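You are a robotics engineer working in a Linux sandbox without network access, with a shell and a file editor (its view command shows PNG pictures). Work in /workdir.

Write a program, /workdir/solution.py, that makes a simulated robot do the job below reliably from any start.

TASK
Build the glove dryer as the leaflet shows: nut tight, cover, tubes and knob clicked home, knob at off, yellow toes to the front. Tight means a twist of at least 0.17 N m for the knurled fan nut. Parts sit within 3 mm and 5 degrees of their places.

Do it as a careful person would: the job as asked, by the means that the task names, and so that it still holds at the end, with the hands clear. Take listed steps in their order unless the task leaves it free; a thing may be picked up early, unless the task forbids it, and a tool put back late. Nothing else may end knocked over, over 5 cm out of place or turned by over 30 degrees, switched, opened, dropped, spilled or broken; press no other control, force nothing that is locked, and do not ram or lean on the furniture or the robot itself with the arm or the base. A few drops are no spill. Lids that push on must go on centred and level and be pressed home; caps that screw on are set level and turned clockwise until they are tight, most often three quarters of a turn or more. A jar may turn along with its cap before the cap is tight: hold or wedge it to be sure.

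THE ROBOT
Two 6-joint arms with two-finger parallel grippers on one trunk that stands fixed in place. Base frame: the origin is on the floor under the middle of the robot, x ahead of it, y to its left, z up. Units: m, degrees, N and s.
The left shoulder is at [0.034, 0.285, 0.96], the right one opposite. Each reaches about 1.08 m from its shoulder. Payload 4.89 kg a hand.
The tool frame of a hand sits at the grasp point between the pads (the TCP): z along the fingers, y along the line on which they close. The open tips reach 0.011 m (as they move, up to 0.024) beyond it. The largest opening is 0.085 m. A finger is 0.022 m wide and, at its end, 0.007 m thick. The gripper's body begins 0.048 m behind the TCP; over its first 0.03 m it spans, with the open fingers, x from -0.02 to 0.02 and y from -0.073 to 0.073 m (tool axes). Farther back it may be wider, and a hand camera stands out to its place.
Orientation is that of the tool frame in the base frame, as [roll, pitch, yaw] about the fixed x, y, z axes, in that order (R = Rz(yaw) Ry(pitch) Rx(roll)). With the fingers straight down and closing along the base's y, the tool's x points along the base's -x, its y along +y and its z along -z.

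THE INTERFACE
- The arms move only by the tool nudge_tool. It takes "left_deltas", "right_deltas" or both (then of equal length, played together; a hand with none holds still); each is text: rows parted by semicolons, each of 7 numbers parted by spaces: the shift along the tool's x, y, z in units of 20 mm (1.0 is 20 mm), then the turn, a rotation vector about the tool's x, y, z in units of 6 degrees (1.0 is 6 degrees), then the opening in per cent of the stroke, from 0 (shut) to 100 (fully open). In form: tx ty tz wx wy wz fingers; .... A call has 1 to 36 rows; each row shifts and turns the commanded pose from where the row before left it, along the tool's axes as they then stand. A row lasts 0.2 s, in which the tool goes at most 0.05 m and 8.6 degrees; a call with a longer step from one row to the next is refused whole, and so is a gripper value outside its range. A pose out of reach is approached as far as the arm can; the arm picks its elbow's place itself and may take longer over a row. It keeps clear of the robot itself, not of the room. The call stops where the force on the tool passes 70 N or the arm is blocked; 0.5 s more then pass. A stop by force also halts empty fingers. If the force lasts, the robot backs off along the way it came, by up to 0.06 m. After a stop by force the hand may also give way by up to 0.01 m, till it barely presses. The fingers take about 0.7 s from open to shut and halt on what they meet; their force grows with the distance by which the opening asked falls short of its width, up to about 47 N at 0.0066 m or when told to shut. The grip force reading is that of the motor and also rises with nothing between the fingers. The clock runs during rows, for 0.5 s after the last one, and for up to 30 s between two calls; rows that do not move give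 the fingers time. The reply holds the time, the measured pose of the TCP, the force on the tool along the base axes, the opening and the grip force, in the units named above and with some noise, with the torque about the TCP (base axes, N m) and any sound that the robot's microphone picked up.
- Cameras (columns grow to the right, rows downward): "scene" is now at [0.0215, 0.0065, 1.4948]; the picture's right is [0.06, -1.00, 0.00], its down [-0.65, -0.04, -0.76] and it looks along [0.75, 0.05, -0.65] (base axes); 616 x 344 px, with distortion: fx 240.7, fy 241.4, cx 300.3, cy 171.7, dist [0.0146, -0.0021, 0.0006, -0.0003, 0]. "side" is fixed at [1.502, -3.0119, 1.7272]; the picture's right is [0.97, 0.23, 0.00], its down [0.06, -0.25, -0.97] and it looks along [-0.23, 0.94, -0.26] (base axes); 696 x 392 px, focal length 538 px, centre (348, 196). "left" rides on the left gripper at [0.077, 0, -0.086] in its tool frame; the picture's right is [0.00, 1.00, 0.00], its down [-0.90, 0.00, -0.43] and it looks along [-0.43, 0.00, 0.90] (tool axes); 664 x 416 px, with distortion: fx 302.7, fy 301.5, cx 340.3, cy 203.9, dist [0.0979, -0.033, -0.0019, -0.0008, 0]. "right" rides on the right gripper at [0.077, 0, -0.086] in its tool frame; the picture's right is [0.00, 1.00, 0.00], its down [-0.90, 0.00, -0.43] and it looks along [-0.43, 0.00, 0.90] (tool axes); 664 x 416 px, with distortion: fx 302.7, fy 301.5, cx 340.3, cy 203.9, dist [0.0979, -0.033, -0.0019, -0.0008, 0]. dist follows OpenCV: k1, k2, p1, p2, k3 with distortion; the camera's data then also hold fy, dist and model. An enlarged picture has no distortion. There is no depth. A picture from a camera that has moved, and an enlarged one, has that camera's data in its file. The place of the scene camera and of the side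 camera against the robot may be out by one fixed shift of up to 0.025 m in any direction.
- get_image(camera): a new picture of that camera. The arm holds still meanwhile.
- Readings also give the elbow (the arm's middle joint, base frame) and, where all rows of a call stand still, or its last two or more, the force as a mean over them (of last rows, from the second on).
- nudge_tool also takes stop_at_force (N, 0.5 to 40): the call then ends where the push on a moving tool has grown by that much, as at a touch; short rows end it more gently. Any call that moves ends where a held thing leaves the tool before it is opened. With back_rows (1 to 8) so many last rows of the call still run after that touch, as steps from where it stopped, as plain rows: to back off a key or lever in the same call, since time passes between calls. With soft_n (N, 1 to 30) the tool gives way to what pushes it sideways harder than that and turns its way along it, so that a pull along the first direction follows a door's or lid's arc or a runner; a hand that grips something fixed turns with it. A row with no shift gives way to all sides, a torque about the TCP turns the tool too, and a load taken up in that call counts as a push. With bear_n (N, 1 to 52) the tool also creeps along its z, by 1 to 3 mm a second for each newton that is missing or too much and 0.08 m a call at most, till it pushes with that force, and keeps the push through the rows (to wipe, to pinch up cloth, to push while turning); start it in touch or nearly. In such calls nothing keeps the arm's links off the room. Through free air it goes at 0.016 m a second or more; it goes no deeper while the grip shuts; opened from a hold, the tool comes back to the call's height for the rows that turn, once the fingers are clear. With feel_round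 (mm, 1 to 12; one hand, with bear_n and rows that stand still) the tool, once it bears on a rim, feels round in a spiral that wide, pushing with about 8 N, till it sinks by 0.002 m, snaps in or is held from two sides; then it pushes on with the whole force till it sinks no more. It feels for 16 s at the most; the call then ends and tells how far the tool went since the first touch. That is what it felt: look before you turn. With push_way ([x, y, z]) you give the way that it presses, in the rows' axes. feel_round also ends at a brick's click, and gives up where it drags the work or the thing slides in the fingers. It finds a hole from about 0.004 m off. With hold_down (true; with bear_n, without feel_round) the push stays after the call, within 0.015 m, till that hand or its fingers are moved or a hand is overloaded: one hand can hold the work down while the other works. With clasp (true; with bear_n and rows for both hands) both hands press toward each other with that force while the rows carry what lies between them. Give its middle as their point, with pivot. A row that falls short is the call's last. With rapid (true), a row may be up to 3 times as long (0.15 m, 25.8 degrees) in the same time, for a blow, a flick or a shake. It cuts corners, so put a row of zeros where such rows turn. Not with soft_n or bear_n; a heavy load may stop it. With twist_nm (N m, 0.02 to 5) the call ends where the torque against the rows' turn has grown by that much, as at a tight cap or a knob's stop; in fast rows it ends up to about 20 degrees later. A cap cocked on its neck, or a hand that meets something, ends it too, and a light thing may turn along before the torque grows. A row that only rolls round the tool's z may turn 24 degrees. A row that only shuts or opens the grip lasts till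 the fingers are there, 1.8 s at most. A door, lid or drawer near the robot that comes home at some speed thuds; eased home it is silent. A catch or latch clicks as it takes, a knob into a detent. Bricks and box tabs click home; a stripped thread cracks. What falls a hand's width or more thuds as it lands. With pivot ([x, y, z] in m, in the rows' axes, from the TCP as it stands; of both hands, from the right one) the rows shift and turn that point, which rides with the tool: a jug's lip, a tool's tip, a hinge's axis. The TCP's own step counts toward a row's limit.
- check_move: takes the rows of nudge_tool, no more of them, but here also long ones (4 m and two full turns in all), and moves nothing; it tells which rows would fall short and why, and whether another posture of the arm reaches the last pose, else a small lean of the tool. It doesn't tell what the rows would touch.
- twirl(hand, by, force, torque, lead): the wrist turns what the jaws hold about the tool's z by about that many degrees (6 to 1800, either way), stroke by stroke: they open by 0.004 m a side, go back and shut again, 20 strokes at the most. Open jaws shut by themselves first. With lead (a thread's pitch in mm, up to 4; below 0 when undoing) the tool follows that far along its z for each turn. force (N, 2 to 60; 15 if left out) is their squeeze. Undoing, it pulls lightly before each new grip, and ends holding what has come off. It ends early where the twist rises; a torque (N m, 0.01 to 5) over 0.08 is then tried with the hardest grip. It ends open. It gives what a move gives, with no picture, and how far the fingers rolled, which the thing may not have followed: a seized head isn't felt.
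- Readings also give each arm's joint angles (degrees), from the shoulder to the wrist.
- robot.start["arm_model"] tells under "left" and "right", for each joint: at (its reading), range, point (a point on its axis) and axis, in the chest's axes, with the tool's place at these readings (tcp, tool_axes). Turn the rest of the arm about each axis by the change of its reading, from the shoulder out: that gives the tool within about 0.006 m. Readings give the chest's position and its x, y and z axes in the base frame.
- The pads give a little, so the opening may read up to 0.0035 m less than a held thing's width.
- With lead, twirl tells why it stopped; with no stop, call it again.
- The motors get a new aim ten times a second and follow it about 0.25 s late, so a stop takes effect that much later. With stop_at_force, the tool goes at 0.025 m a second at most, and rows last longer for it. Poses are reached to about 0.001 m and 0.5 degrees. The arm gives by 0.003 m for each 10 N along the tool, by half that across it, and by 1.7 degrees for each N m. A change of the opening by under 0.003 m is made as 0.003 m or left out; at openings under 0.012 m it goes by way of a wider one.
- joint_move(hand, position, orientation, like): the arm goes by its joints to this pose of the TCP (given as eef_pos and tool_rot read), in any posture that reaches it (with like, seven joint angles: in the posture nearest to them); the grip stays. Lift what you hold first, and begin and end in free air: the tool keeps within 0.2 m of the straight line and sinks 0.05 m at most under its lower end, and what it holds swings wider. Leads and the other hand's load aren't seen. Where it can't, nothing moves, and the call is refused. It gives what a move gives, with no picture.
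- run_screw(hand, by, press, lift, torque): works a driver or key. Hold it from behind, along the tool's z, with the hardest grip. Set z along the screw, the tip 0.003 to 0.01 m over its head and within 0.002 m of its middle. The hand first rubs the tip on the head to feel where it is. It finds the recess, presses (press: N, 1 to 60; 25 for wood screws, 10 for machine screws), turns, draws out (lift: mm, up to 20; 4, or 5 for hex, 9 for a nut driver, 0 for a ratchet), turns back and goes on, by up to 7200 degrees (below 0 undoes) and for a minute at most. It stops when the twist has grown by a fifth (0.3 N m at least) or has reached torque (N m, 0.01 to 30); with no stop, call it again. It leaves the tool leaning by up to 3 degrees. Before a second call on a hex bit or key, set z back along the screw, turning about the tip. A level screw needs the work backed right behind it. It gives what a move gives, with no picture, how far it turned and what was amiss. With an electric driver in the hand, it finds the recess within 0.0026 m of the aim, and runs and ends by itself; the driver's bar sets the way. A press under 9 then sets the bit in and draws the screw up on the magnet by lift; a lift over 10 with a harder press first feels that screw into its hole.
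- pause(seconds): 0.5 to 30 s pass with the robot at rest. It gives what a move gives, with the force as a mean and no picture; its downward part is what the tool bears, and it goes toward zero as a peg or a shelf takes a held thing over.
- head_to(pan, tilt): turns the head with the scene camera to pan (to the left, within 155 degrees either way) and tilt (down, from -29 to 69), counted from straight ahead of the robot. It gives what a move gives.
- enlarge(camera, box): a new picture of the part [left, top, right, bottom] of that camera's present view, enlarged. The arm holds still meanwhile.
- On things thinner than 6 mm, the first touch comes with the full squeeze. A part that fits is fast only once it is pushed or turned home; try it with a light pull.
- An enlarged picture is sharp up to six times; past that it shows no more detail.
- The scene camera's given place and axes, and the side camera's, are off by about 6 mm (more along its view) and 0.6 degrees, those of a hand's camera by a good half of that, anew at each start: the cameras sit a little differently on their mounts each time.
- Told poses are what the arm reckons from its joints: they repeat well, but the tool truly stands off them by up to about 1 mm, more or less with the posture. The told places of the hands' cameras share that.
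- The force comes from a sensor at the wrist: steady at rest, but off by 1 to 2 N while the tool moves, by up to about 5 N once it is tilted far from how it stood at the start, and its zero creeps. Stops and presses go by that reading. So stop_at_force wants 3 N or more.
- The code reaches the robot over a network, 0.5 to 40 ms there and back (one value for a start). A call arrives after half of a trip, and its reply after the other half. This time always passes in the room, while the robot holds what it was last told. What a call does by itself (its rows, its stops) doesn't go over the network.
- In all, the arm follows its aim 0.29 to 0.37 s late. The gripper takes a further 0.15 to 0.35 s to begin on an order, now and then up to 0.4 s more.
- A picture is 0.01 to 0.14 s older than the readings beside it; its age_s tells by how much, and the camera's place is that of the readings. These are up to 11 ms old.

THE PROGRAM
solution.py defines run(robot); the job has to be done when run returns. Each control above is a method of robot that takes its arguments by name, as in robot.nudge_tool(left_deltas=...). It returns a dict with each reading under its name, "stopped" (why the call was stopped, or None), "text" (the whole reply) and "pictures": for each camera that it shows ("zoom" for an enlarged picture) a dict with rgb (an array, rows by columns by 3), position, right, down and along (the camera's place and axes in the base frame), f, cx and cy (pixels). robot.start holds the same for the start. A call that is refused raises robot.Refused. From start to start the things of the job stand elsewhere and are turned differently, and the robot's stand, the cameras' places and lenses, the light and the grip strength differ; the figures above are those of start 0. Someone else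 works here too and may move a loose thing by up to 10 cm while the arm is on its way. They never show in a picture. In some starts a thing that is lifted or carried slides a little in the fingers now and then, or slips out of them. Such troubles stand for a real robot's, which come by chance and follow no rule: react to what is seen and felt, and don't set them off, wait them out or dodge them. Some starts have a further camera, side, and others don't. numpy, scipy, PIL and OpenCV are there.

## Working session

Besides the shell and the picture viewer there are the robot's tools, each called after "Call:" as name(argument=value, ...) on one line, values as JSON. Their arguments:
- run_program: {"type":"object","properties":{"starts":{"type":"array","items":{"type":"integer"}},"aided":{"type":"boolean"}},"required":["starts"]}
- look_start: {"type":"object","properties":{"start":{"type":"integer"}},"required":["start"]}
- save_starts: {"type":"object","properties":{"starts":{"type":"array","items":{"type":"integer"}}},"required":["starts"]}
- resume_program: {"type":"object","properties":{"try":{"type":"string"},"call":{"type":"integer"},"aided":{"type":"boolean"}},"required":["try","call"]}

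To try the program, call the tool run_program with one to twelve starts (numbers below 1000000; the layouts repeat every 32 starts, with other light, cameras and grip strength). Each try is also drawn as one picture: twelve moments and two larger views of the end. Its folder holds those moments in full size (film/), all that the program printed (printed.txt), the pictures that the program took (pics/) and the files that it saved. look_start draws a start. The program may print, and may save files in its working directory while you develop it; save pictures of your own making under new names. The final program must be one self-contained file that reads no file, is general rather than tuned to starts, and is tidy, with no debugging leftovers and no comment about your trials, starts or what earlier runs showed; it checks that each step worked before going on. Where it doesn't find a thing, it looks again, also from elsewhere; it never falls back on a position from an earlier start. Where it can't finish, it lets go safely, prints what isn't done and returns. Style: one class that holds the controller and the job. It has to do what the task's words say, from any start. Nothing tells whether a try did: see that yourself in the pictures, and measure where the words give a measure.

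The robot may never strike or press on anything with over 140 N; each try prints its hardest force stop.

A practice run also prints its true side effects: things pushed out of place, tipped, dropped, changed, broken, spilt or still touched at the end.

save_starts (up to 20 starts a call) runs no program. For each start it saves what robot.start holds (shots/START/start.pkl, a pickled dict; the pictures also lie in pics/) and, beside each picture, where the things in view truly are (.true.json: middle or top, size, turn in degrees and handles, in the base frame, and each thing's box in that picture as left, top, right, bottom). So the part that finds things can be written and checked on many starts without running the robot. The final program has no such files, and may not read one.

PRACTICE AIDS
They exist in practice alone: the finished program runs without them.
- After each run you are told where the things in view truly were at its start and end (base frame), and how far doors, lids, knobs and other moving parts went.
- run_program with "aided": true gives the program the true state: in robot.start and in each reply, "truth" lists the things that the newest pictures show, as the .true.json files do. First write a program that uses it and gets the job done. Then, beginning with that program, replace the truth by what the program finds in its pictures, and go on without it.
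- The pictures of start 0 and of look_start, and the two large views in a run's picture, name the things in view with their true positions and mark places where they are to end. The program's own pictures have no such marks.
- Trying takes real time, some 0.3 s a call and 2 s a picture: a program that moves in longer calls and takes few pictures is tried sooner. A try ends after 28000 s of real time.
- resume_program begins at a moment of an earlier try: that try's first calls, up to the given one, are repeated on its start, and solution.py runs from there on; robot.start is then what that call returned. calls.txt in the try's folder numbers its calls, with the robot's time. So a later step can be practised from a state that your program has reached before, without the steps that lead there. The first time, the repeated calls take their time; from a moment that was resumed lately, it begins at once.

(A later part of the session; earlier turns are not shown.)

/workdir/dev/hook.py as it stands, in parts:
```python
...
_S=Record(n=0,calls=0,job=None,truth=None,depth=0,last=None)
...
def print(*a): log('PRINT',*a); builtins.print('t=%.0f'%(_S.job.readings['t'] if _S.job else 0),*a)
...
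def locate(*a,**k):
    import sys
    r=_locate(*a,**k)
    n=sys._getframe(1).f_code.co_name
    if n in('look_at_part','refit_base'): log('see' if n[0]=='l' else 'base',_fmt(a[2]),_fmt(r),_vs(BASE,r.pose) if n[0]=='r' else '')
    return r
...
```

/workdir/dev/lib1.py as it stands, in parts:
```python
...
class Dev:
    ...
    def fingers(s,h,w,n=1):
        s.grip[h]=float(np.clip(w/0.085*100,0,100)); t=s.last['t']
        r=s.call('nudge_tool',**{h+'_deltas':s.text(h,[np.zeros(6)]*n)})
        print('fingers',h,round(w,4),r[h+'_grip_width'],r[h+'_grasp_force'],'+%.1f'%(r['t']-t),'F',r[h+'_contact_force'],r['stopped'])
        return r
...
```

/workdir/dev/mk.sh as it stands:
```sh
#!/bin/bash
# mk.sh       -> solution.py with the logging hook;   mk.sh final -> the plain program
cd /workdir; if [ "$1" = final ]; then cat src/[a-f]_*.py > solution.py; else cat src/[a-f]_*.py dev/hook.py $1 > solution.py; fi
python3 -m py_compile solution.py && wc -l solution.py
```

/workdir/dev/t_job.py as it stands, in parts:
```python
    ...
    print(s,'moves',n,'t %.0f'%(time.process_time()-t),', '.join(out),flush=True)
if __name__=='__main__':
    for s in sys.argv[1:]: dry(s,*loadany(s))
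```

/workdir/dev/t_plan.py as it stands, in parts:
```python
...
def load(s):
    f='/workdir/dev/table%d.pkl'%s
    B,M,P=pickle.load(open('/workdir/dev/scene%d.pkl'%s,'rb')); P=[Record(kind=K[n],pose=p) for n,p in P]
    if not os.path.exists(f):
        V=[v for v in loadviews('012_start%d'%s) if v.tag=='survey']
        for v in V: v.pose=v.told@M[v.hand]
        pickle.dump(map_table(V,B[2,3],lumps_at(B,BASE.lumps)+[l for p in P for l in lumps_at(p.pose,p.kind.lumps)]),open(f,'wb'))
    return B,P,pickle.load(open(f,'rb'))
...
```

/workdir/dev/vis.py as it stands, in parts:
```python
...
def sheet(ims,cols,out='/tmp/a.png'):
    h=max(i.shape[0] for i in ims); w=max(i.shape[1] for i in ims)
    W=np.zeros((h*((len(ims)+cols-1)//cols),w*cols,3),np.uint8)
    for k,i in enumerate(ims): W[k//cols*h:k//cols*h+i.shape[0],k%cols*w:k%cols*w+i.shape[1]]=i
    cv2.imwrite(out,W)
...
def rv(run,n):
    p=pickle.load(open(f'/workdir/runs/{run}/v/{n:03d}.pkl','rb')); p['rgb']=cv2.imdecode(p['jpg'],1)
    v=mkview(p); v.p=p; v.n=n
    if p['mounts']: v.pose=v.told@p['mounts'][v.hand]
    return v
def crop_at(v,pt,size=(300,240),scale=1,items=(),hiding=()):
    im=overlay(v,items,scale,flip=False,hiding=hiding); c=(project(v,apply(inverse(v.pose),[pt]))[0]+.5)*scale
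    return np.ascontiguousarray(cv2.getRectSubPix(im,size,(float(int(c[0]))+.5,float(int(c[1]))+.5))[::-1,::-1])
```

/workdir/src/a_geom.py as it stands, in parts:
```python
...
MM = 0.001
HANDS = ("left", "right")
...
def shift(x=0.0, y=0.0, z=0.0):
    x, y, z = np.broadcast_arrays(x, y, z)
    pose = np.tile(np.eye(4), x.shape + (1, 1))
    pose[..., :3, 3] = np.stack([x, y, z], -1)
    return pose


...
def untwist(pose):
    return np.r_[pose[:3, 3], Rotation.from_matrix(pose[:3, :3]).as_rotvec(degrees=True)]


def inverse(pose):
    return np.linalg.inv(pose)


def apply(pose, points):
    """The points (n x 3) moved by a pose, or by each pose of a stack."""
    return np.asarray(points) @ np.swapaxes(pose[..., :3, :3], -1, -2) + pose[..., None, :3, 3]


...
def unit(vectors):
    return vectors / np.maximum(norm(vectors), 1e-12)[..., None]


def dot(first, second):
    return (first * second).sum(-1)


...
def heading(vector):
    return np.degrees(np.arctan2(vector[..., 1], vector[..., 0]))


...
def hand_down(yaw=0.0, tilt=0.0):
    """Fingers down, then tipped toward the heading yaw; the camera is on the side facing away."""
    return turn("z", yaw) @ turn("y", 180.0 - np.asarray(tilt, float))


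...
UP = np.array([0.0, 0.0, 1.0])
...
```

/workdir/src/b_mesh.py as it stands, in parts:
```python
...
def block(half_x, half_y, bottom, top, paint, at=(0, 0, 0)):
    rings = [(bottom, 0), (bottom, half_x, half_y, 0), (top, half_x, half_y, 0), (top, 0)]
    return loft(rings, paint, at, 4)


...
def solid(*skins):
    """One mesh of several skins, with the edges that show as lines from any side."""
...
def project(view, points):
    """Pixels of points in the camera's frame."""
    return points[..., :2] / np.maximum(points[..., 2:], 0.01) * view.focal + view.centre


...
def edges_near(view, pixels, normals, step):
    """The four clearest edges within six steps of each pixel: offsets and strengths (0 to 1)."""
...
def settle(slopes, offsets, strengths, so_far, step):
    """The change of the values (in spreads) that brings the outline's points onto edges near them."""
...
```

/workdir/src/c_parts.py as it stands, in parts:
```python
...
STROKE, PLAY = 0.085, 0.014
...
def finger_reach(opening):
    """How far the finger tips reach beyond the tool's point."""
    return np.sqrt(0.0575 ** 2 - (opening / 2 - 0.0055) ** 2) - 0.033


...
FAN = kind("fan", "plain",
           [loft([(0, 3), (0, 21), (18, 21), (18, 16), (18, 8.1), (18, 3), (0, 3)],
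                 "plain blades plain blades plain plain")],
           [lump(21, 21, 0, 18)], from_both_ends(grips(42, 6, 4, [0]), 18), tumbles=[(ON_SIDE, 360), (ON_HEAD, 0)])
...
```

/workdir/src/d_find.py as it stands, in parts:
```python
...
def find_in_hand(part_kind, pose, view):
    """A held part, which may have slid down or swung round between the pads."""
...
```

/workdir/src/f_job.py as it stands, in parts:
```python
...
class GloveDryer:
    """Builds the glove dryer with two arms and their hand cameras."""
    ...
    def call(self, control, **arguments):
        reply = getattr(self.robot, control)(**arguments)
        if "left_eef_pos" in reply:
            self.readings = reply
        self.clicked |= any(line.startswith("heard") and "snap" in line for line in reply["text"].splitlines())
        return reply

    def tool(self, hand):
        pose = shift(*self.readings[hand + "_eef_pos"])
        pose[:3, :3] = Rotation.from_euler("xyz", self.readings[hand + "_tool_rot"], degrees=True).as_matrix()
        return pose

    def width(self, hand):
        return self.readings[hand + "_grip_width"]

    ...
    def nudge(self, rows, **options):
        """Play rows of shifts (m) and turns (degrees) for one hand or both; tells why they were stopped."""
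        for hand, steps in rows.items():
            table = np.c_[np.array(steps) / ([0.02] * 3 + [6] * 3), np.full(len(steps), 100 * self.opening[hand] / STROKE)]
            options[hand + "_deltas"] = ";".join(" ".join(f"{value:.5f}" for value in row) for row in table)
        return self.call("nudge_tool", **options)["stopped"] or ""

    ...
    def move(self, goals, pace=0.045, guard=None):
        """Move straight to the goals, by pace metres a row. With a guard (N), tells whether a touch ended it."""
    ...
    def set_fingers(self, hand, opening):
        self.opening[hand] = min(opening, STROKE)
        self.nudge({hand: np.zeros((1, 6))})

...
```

View /tmp/a.png

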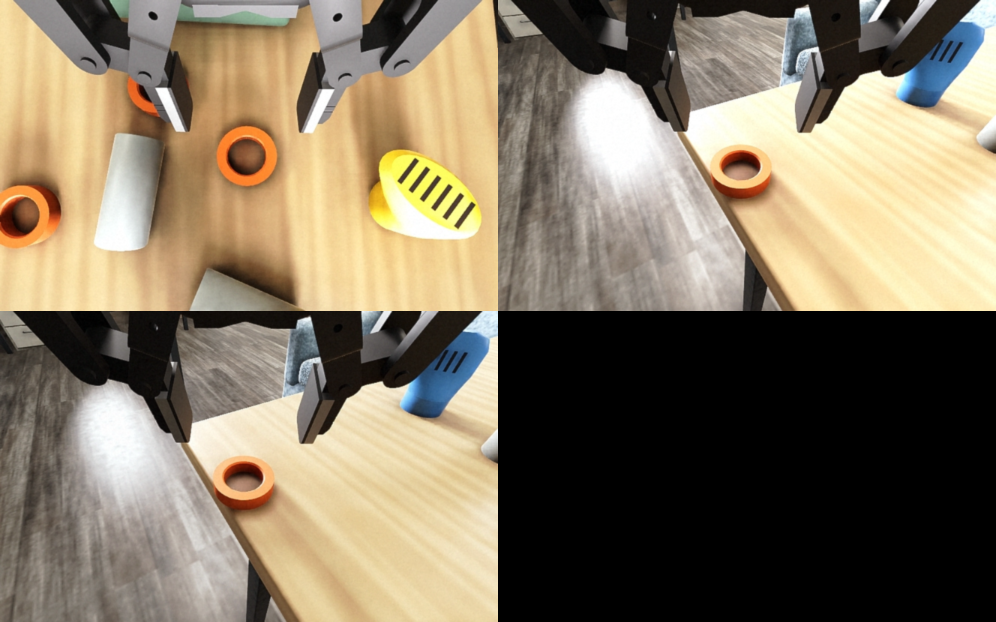

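```bash
cd /workdir && grep -n "SEAT knob" runs/014_start129/log.txt | head -1; awk '/MOVE\(knob/{c++} c>=1' runs/014_start129/log.txt | grep -v plan_route | sed -n 6,40p | cut -c1-175; echo; grep -n "awkward" -B9 runs/014_start142/log.txt | grep -v plan_route | head -12 | cut -c1-200; grep "^next_move" runs/014_start142/log.txt | head -2 | cut -c1-220
```

```text
277:  SEAT knob True miss [-0.1  0.2 -4.3] tilt 0 click True
  #160 t397+1.2  R3 <0.7353 0.0443 0.8280 l180 h-165> w43.7/44.0 F[ 1  0 -1]  
  look_at_part(right, [knob <0.7352 0.0440 0.7395 l0 h-90>])
    see [view55] fit(sup 0.74 match 0.96 seen 145 vals [ 0.8  0.8  0.  -0.   0.  -5.3  1.3]) 
    now [knob <0.7360 0.0448 0.7395 l0 h-90>] est-true [ 0.   0.8 -0.4] yaw 0.5
  #162 t398+0.8  R1 <0.7366 0.0441 0.8157 l180 h-165> w43.7/44.0 F[-1  0 -1]  
  #163 t400+2.6  R10 <0.7361 0.0442 0.7676 l180 h-165> w43.7/44.0 F[0 0 0] {'stop_at_force': 6} 
  #164 t402+1.8  R1 <0.7362 0.0451 0.7681 l180 h-165> w29.5/0.0 F[ 0 -1  0]  
  #165 t403+1.2  R3 <0.7362 0.0450 0.7824 l180 h-165> w29.5/0.0 F[ 0  0 -1]  
install([knob <0.0000 -0.0680 0.0610 l0 h0>], <0.8217 -0.0782 0.8005 l0 h-89>)
  bring_over(<0.8217 -0.0782 0.8005 l0 h-89>, 0.045)
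    #166 t404+1.1  R2 <0.7359 0.0448 0.8585 l180 h-165> w29.5/0.0 F[ 1  0 -1]  
    #167 t406+1.4  R4 <0.8215 -0.0785 0.8743 l180 h-164> w29.5/0.0 F[ 0  1 -1]  
    find_in_hand() = fit(sup 0.70 match 0.92 seen 87 vals [ 0.8 -0.2  0.   0.   0.1  1.   1.8]) 
       <0.8221 -0.0786 0.8457 l0 h-88> moved [ 0.   0.8 -0.  -0.1  0.   1. ] est-true [ 1.1  1.4 -0.2] yaw 1.0
  base [view56] fit(sup 0.58 match 0.38 seen 126 vals [ 1.1 -0.1  0.  -0.  -0.   0.   0. ]) est-true [ 0.8  0.7 -0.5] yaw -0.2
  insert([knob <0.0000 -0.0680 0.0610 l0 h0>], <0.8222 -0.0782 0.8291 l180 h-165>)
    #169 t408+1.9  R1 <0.8226 -0.0784 0.8427 l180 h-165> w29.5/0.0 F[ 0  0 -1] {'stop_at_force': 6} 
    #170 t410+2.8  R10 <0.8226 -0.0780 0.8302 l180 h-165> w29.5/0.0 F[0 0 0] {'stop_at_force': 4} STOP stopped in row 10 (right hand): the force on the tool changed by as much
    #171 t412+1.6  R5 <0.8226 -0.0780 0.8301 l180 h-165> w29.5/0.0 F[-2 -1  8] {'bear_n': 7.333333333333336} 
    #172 t414+1.6  R5 <0.8225 -0.0777 0.8300 l180 h-165> w29.5/0.0 F[-3 -1 15] {'bear_n': 14.666666666666668} 
    #173 t415+1.6  R5 <0.8225 -0.0777 0.8298 l179 h-165> w29.5/0.0 F[-2 -1 22] {'bear_n': 22.0} 
    #174 t417+1.6  R5 <0.8224 -0.0780 0.8287 l179 h-165> w29.5/0.0 F[-1  1 28] {'bear_n': 29.333333333333336} 
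    #175 t418+1.6  R5 <0.8221 -0.0780 0.8248 l179 h-165> w29.5/0.0 F[-2 -2 35] {'bear_n': 36.666666666666664}  heard: snap
    #176 t420+1.8  R6 <0.8221 -0.0780 0.8248 l179 h-165> w29.5/0.0 F[6 2 3] {'bear_n': 3} 
  SEAT knob True miss [-0.1  0.2 -4.3] tilt 0 click True
  let_go()
    #177 t422+1.6  R1 <0.8221 -0.0780 0.8248 l179 h-165> w44.4/44.0 F[0 0 0]  
    #178 t424+1.8  R6 <0.8199 -0.0786 0.8833 l180 h-165> w44.4/44.0 F[ 0  0 -1]  
    #179 t424+0.8  R1 <0.8209 -0.0784 0.8845 l180 h-165> w44.4/44.0 F[ 0  0 -1]  
  check(right, [knob <0.0000 -0.0680 0.0610 l0 h0>])
    base [view57] fit(sup 0.59 match 0.62 seen 155 vals [-0.4  0.5  0.  -0.   0.   0.   0. ]) est-true [ 0.4  1.2 -0.5] yaw -0.1
    find_at_place() = fit(sup 0.78 match 0.90 seen 152 vals [-0.9 -0.1 -4.7 -0.5  0.8  1.7  1.5] off 1.5 lean 0.9 turned -4.3) 
       <0.8214 -0.0780 0.8018 l1 h-93> est-true [-0.5  1.1  0.9] yaw -0.4
PRINT trying again: the knob does not sit right
free_hands()

65-install([fan <0.0000 0.0000 0.0650 l0 h0>], <0.9252 -0.1431 0.8045 l0 h131>)
66-  bring_over(<0.9252 -0.1431 0.8045 l0 h131>, 0.064)
68-    #66 t76+1.3  L3 <0.9902 0.0780 0.9090 l140 h-60> w42.0/0.0 F[-1  1  1]  
69-    #67 t78+1.9  L6 <0.9194 -0.1368 0.9099 l140 h-49> w42.0/0.0 F[0 0 1]  
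70-    #68 t78+0.9  L1 <0.9191 -0.1368 0.8948 l140 h-48> w42.0/0.0 F[-1  0  2]  
71-    find_in_hand() = fit(sup 0.36 match 0.98 seen 126 vals [ 1.  -0.6 -0.2 -0.1 -2.6  0.   0.1]) 
72-       <0.9296 -0.1479 0.8574 l18 h132> moved [ -7.   -0.7 -11.4  -0.1  17.4   0. ] est-true [  3.8  -2.9 -12. ] yaw 0.0
73-  base [view41] fit(sup 0.61 match 0.82 seen 205 vals [ 4.3  1.   0.  -0.   0.  -0.2  0. ]) est-true [ 3.6  0.9 -0.5] yaw 0.2
74:PRINT trying again: the fan sits awkwardly in the fingers
next_move([[fan <0.0000 0.0000 0.0650 l0 h0>]]) = MOVE(fan left <0.9914 0.0696 0.7395 l0 h120> tool<0.9874 0.0765 0.7648 l140 h-60> w42 -> <0.9252 -0.1431 0.8045 l0 h131> tool<0.9200 -0.1371 0.8298 l140 h-49> cost 5.5 si
```

```bash
cd /workdir && grep -n "slipped" -B9 runs/014_start132/log.txt | grep -v plan_route | cut -c1-220; grep -n "slipped" -B7 runs/013_start128/log.txt | grep -v plan_route | head -9| cut -c1-220
```

```text
213-  #140 t352+0.9  R1 <0.8552 0.1190 0.8348 l160 h-149> w50.4/50.0 F[0 0 0]  
214-  #141 t355+2.6  R10 <0.8697 0.1279 0.7897 l160 h-149> w50.4/50.0 F[-1  0  0] {'stop_at_force': 6} 
215-  #142 t357+2.1  R1 <0.8696 0.1279 0.7897 l160 h-149> w36.0/0.0 F[ 0 -1  0]  
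216-  #143 t358+1.0  R2 <0.8692 0.1266 0.8037 l160 h-149> w36.0/0.0 F[ 0  0 -1]  
217-install([cartridge <0.0000 0.0720 0.0610 l0 h0>], <0.9795 -0.1677 0.8005 l0 h-98>)
218-  bring_over(<0.9795 -0.1677 0.8005 l0 h-98>, 0.053)
220-    #144 t360+1.4  R4 <0.8660 0.1244 0.9592 l160 h-149> w36.0/0.0 F[0 0 0]  
221-    #145 t361+1.5  R7 <0.9206 -0.0235 0.9588 l160 h-169> w0.0/0.0 F[0 0 0]  STOP stopped in row 4 (right hand): the held thing left the tool; the commanded pose is now the measured one heard: thud, thud
222:PRINT trying again: the cartridge slipped out of the fingers
323-  #191 t436+1.2  R1 <0.7309 -0.1895 0.7709 l170 h-151> w29.5/0.0 F[1 0 1]  
324-  #192 t437+1.0  R2 <0.7308 -0.1898 0.7840 l170 h-151> w29.5/0.0 F[ 0 -1 -1]  
325-install(right, [knob <0.0000 -0.0680 0.0610 l0 h0>], <0.8126 -0.1873 0.8001 l0 h-90>)
326-  bring_over(right, <0.8126 -0.1873 0.8001 l0 h-90>, 0.045)
328-    #193 t438+1.0  R2 <0.7312 -0.1895 0.8588 l170 h-151> w29.5/0.0 F[ 1  0 -1]  
329-    #194 t439+1.3  R6 <0.7856 -0.1879 0.8698 l171 h179> w0.0/0.0 F[0 0 0]  STOP stopped in row 5 (right hand): the held thing left the tool; the commanded pose is now the measured one
330:PRINT trying again: the knob slipped out of the fingers
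```

```bash
cd /workdir && cat > /tmp/t.py <<'E'
exec(open('/workdir/dev/vis.py').read())
v=rv('014_start142',41); n,lp=v.p['load']; P=v.tool@lp
t=time.time(); r=find_in_hand(FAN,P,v); print(r.score,r.support,r.match,r.seen)
pinch=v.tool@shift(0,0,.015); across=unit(np.cross(pinch[:3,1],UP)); frame=pinch.copy(); frame[:3,:3]=np.stack([across,np.cross(UP,across),UP],-1)
f=locate(FAN.mesh,P,[v],[1.2,.4,0,.3,.3,.3,3],(2,2,1,1),frame=frame,count=200); print(f.score,f.support,f.match,f.seen,f.values)
sheet([crop_at(v,P[:3,3],(480,400),2.2,it) for it in ([],[(FAN.mesh,f.pose)],[(FAN.mesh,r.pose)])],3)
E
python3 /tmp/t.py
cat > /tmp/e9.py <<'E'

def run(robot):
    j=_S.job=GloveDryer(robot); hand='right'
    def tr(tag):
        r=j.call('enlarge',camera=hand,box=[0,0,664,415]); 
        t={x['name']:x for x in r['truth']}; k=t.get('timer knob'); b=t.get('glove dryer base')
        print(tag,k and (k['centre'],k.get('yaw')),b and (b['centre'],b.get('yaw')))
    def show(tag): 
        r=j.readings; print(tag,'w%.1f'%(j.width(hand)*1e3),'g',r[hand+'_grasp_force'],'T',r[hand+'_wrist_torque'],'h%.1f'%heading(j.tool(hand)[:3,0]),r['stopped'],[l for l in r['text'].splitlines() if l.startswith('heard')])
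    j.opening={'left':STROKE,'right':.044}
    tr('start')
    up=j.aim[hand].copy(); goal=shift(0.8222,-0.0785,0.8295)@hand_down(15)
    for deg in (4,10,-14):
        j.move({hand:goal},.01); j.set_fingers(hand,0); show('grip')
        rows=np.zeros((int(abs(deg)),6)); rows[:,5]=-np.sign(deg)
        j.nudge({hand:rows},twist_nm=0.3); show('turned %d'%deg); j.aim[hand]=j.tool(hand)
        j.set_fingers(hand,.044); j.move({hand:shift(-.004,0,.055)@goal},.012); tr('after')
    # collar: grasp force, empty and held
    j.move({hand:shift(0.80,-0.05,.95)@hand_down(15)})
    for o in (.062,.0445,.062,.043,.02,0,.062): j.set_fingers(hand,o); show('empty %.4f'%o)
    print(j.readings['text'][:900])
E
dev/mk.sh /tmp/e9.py
```

```text
0.3665150074253866 0.37330775488790846 0.9740056 126
0.2851421821587221 0.3063841929846572 0.9009553 176 [-0.0011 -0.0004 -0.     -0.0051  0.0089 -0.0094 -0.0836]
1745 solution.py
```

View /tmp/a.png

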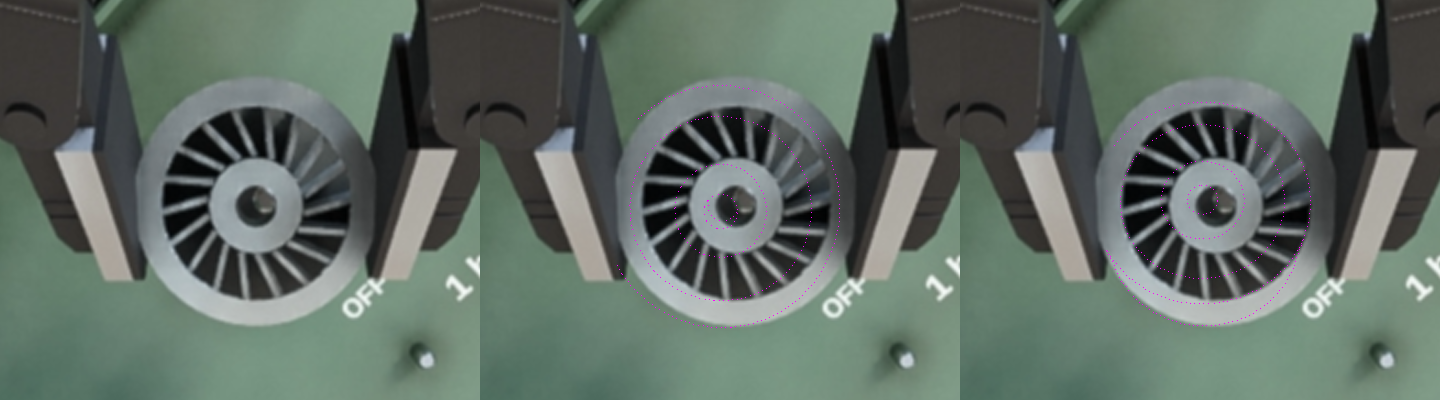

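Call:
resume_program(try="014_start129", call=179, aided=true)

```text
start 129: the program ran to its end; ended at 462 s after 27 calls; force stops 0; side effects: none; picture: runs/015_start129/film.png
truly, at the start (base frame, m): glove dryer base middle [0.89, -0.078, 0.787], turned -89.0 degrees; fan middle [0.887, 0.138, 0.749], turned -4.0 degrees; air filter middle [0.763, 0.453, 0.759], turned 170.0 degrees; scent cartridge middle [0.667, 0.157, 0.76], turned 35.0 degrees; seal collar middle [0.881, 0.244, 0.746], turned -80.0 degrees; boot nozzle middle [0.712, 0.327, 0.77], turned -62.0 degrees; seal collar middle [0.871, 0.452, 0.746], turned -74.0 degrees; boot nozzle middle [0.759, -0.291, 0.77], turned 94.0 degrees; seal collar middle [0.747, 0.236, 0.746], turned -28.0 degrees; glove nozzle middle [0.996, 0.177, 0.781], turned 113.0 degrees; seal collar middle [1.035, 0.303, 0.746], turned -140.0 degrees; glove nozzle middle [0.675, -0.366, 0.781], turned 109.0 degrees; knurled fan nut middle [0.688, 0.055, 0.745], turned -165.0 degrees; fan cover middle [0.736, -0.207, 0.77], turned -178.0 degrees; timer knob middle [0.736, 0.044, 0.748], turned -90.0 degrees; long air tube middle [0.959, 0.369, 0.758], turned -167.0 degrees
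truly, at the end (base frame, m): glove dryer base middle [0.89, -0.078, 0.787], turned -89.0 degrees; fan middle [0.89, -0.078, 0.814], turned 86.0 degrees; air filter middle [0.89, -0.078, 0.82], turned 111.0 degrees; scent cartridge middle [0.962, -0.077, 0.821], turned 91.0 degrees; seal collar middle [0.881, 0.244, 0.746], turned -80.0 degrees; boot nozzle middle [0.712, 0.327, 0.77], turned -62.0 degrees; seal collar middle [0.871, 0.452, 0.746], turned -74.0 degrees; boot nozzle middle [0.759, -0.291, 0.77], turned 94.0 degrees; seal collar middle [0.747, 0.236, 0.746], turned -28.0 degrees; glove nozzle middle [0.996, 0.177, 0.781], turned 113.0 degrees; seal collar middle [1.035, 0.303, 0.746], turned -140.0 degrees; knurled fan nut middle [0.89, -0.078, 0.828], turned 173.0 degrees; fan cover middle [0.89, -0.078, 0.832], turned -162.0 degrees; timer knob middle [0.822, -0.079, 0.809], turned -94.0 degrees; long air tube middle [0.959, 0.369, 0.758], turned -167.0 degrees; long air tube middle [1.014, -0.318, 0.81], turned -157.0 degrees
t=424 start ([0.822, -0.079, 0.809], -93.0) ([0.89, -0.078, 0.787], -89.0)
t=428 grip w29.5 g 42.3 T [0.04, 0.09, 0.0] h-165.0 None []
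t=429 turned 4 w29.5 g 42.1 T [-0.07, 0.08, -0.03] h-161.4 None []
t=432 after ([0.822, -0.079, 0.809], -89.0) ([0.89, -0.078, 0.787], -89.0)
t=436 grip w30.0 g 41.5 T [0.04, -0.03, 0.03] h-165.0 None []
t=439 turned 10 w30.0 g 41.8 T [-0.06, 0.06, -0.05] h-155.1 None []
t=442 after ([0.822, -0.079, 0.809], -80.0) ([0.89, -0.078, 0.787], -89.0)
t=445 grip w30.7 g 41.9 T [0.04, 0.04, 0.01] h-164.8 None []
t=449 turned -14 w30.7 g 41.7 T [-0.06, 0.09, 0.04] h-178.8 None []
t=452 after ([0.822, -0.079, 0.809], -94.0) ([0.89, -0.078, 0.787], -89.0)
t=454 empty 0.0620 w62.4 g 0.1 T [-0.02, -0.01, -0.01] h-164.8 None []
t=456 empty 0.0445 w44.4 g 0.0 T [0.07, 0.05, 0.0] h-164.8 None []
t=457 empty 0.0620 w62.4 g 0.0 T [0.03, 0.03, 0.0] h-164.8 None []
t=458 empty 0.0430 w43.7 g 0.1 T [0.05, -0.01, 0.0] h-164.8 None []
t=459 empty 0.0200 w19.6 g 0.1 T [-0.04, 0.01, -0.01] h-164.8 None []
t=460 empty 0.0000 w0.0 g 33.9 T [0.01, 0.06, -0.01] h-164.8 None []
t=462 empty 0.0620 w61.9 g 0.1 T [-0.01, 0.04, 0.0] h-164.8 None []
t=462 t: 462.1
left_eef_pos: [0.4204, 0.4497, 1.1201]
left_tool_rot: [-179.9, 0.2, 179.8]
left_contact_force: [0.0, 0.6, -0.7]
left_mean force: [-0.05, 0.63, -0.59]
left_wrist_torque: [-0.1, 0.0, 0.0]
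left_grip_width: 0.0725
left_grasp_force: 0.0
left_joint angles: [-26.6, -21.6, 0.0, 110.6, 89.1, 89.8, -26.7]
left_elbow: [-0.077, 0.3441, 1.3551]
right_eef_pos: [0.7993, -0.05, 0.9495]
right_tool_rot: [-179.8, 0.1, -164.8]
right_contact_force: [0.3, 0.1, -0.9]
right_mean force: [0.19, -0.09, -1.0]
right_wrist_torque: [-0.01, 0.04, 0.0]
right_grip_width: 0.0619
right_grasp_force: 0.1
right_joint angles: [17.3, 50.1, 0.0, 46.0, 96.1, 90.2, 2.1]
right_elbow: [0.369, -0.3159, 1.233]
right joints allow a turn about the tool's z of: [170.0, -170.0]
chest position: [0.0, 0.0001, 0.9601]
chest axes: [[1.0, 0.0, 0.0], [0.0, 1.0, 0.0], [0.0, 0.0, 1.0]]
head pan, tilt: [-1.2, 41.2]
```

```bash
cd /workdir
cat > /tmp/t.py <<'E'
exec(open('/workdir/dev/vis.py').read())
def pads(w,y0=1.0,y1=7.0,L=37.5,X=11,dz=0):
    tip=finger_reach(w)/MM+dz; h=w/2/MM
    return solid(*[block(X,(y1-y0)/2,tip-L,tip,'plain',(0,s*(h+(y0+y1)/2),0)) for s in(-1,1)])
ims=[]
for run,n in (('014_start133',58),('014_start129',55),('014_start147',40),('014_start157',40)):
    v=rv(run,n); v.fingers=v.fingers[:0]; w=v.width; print(w,v.hand,v.size,v.focal,untwist(v.p['mounts'][v.hand]))
    for s in (-1,1):
        ims.append(crop_at(v,apply(v.tool,[[.011,s*(w/2+.003),finger_reach(w)-.018]])[0],(330,480),4,[(pads(w),v.tool)]))
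sheet(ims,4)
E
python3 /tmp/t.py
```

```text
0.0615 right [664 415] 311.9 [-0.0001  0.0009 -0.0087 -0.2701  0.0895 -0.5205]
0.0437 right [664 415] 311.9 [ 0.0017  0.0024 -0.0068  0.2539 -0.4033 -0.1355]
0.0564 right [664 415] 311.9 [ 0.0033  0.0003 -0.0032  0.1092  0.0192 -0.1581]
0.0566 right [664 415] 311.9 [ 0.0013 -0.0019  0.0041  0.3125  0.2624 -0.1664]
```

View /tmp/a.png

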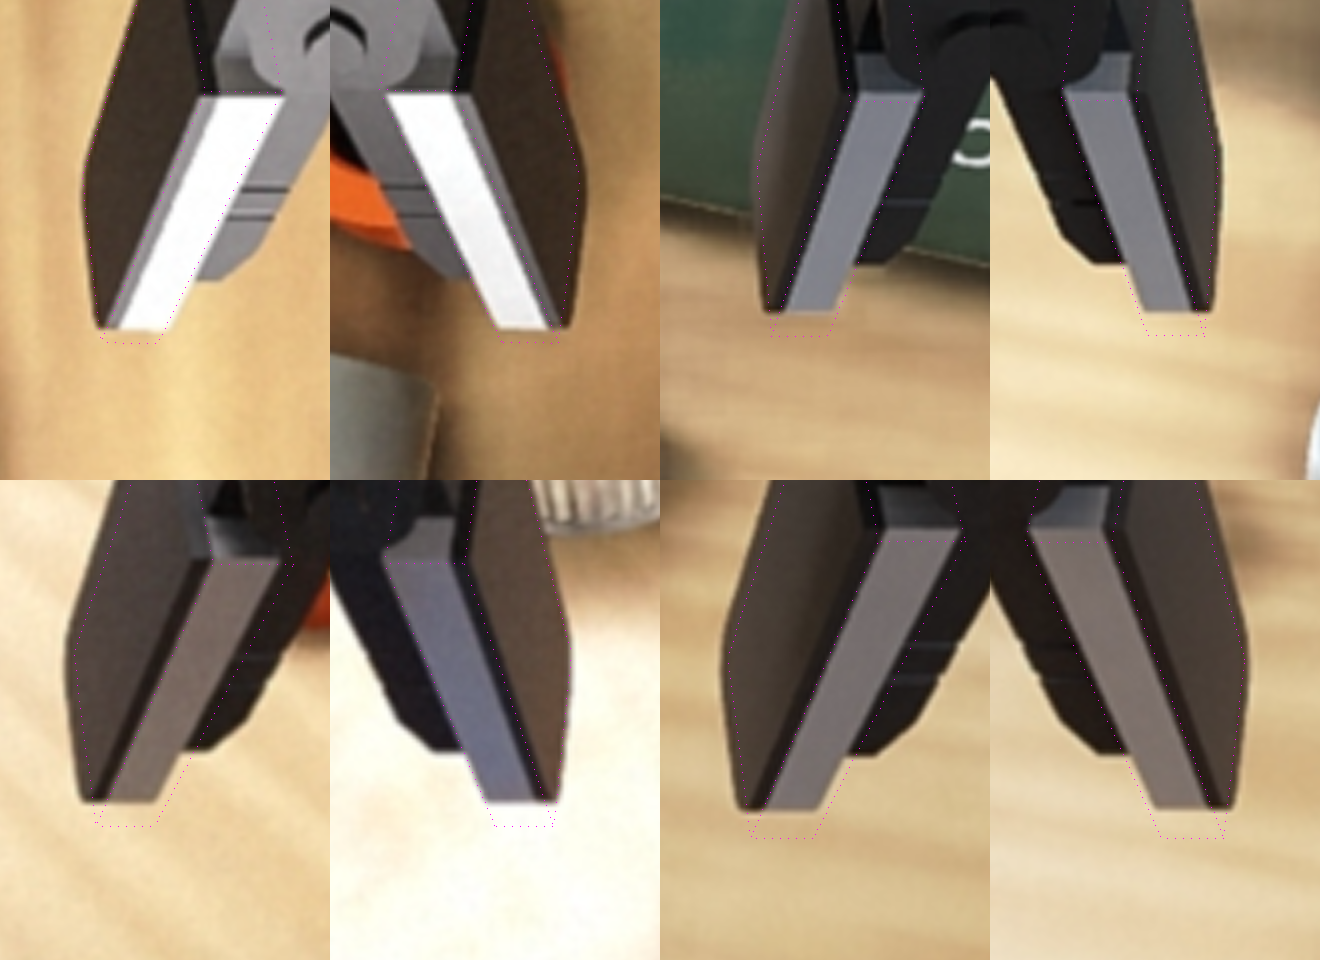

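```bash
cd /workdir && cat > dev/fitpads.py <<'E'
exec(open('/workdir/dev/vis.py').read())
UNIT=solid(block(500,500,-500,500,'plain'))
def box(x0,x1,y0,y1,z0,z1): return shift((x0+x1)/2*MM,(y0+y1)/2*MM,(z0+z1)/2*MM)@np.diag([(x1-x0)*MM,abs(y1-y0)*MM,(z1-z0)*MM,1])
D0=np.array([11,-11,0,1.5,7,-4,30,0,0.]) # x1,x0,y0,y1,y2,dz,L,dy,dw
def places(v,D):
    x1,x0,y0,y1,y2,dz,L,dy,dw=D; tip=finger_reach(v.width)/MM+dz; h=v.width/2/MM
    return [inverse(v.pose)@v.tool@b for s in(-1,1) for b in (box(x0,x1,dy+s*(h+y0),dy+s*(h+y1),tip-37.5,tip),box(x0,x1,dy+s*(h+y1),dy+s*(h+y2),tip-L,tip))]
# explicit edges instead of boxes: list of (p0,p1) in tool frame
def edges(v,D):
    x1,x0,y0,y1,y2,dz,L,dy,dw=D; tip=finger_reach(v.width)/MM+dz; h=v.width/2/MM; E=[]
    for s in(-1,1):
        P=lambda x,y,z:[x,dy+s*(h+y),tip-z]
        E+=[(P(x1,y0,0),P(x1,y2,0)),(P(x1,y0,0),P(x0,y0,0)),(P(x0,y0,0),P(x0,y0,25)),(P(x1,y1,0),P(x1,y1,L)),(P(x1,y2,0),P(x1,y2,L)),(P(x1,y1,L),P(x1,y2,L))]
    return np.array(E)*MM
def pix(v,D):
    E=edges(v,D); t=np.linspace(.2,.8,7)[:,None,None]; T=inverse(v.pose)@v.tool
    p=project(v,apply(T,(E[:,0]*t+E[:,1]*(1-t)).reshape(-1,3))); e=project(v,apply(T,E)); d=np.tile(unit(e[:,1]-e[:,0]),(7,1))
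    return p,d[:,::-1]*[1,-1]
def fitD(V,D0,spread):
    val=np.zeros(len(D0))
    for step in (2,2,1,1,1,1):
        M=[]
        for v in V:
            p,n=pix(v,D0+val); J=np.stack([dot(pix(v,D0+val+d*1e-3)[0]-p,n)*1e3 for d in np.diag(spread)],1); M.append((J,*edges_near(v,p,n,step)))
        J,o,s=map(np.concatenate,zip(*M)); ch,sup=settle(J,o,s,val/spread,step); val=val+ch*spread
    return D0+val,sup
if __name__=='__main__':
  R=[]
  for run in sorted(glob.glob('/workdir/runs/01[34]_start*')):
    run=run.split('/')[-1]; V={h:[] for h in HANDS}
    for f in sorted(glob.glob('/workdir/runs/%s/v/[0-9]*.pkl'%run)):
        p=pickle.load(open(f,'rb'))
        if p['f']<330 and p['mounts'] and not p['load'] and len(V[p['hand']])<10: V[p['hand']].append(rv(run,int(f[-7:-4])))
    for h in HANDS:
        if len(V[h])>2:
            D,sup=fitD(V[h],D0,np.array([.3,1,.5,.5,.5,2,2,1.5,.01])); R.append(D); print(run,h,len(V[h]),'%.2f'%sup,D.round(1))
  print(np.median(R,0).round(2),np.std(R,0).round(2))
E
python3 dev/fitpads.py
```

```text
013_start128 right 10 0.64 [10.  -9.4 -0.5  1.5  6.8 -4.5 28.8  0.2  0. ]
013_start129 left 4 0.61 [10.7 -9.3 -0.4  1.4  7.1 -3.6 34.2 -0.   0. ]
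013_start129 right 7 0.81 [10.4 -9.5 -0.4  1.6  6.8 -3.9 34.1  0.2  0. ]
014_start129 left 4 0.61 [10.6 -9.1 -0.5  1.6  7.1 -3.5 34.2 -0.6  0. ]
014_start129 right 9 0.78 [10.7 -9.1 -0.5  1.6  6.8 -4.4 33.9  0.2  0. ]
014_start132 left 3 0.73 [11.1 -9.   0.   2.4  7.8 -1.3 34.4 -1.5  0. ]
014_start132 right 7 0.67 [11.  -8.9 -0.2  1.9  7.2 -2.7 34.3  0.1  0. ]
014_start133 left 3 0.62 [10.9 -9.9 -0.1  1.4  7.4 -3.5 34.3 -0.3  0. ]
014_start133 right 10 0.77 [10.3 -9.5 -0.4  1.7  6.9 -3.5 34.   0.3  0. ]
014_start147 right 10 0.78 [10.6 -9.2 -0.3  1.8  7.  -3.2 34.1  0.5  0. ]
014_start157 right 10 0.74 [10.4 -9.5 -0.3  1.8  7.  -3.7 34.4 -0.3  0. ]
[10.63 -9.31 -0.36  1.62  7.02 -3.51 34.15  0.13  0.  ] [0.31 0.27 0.15 0.27 0.29 0.84 1.55 0.53 0.  ]
```

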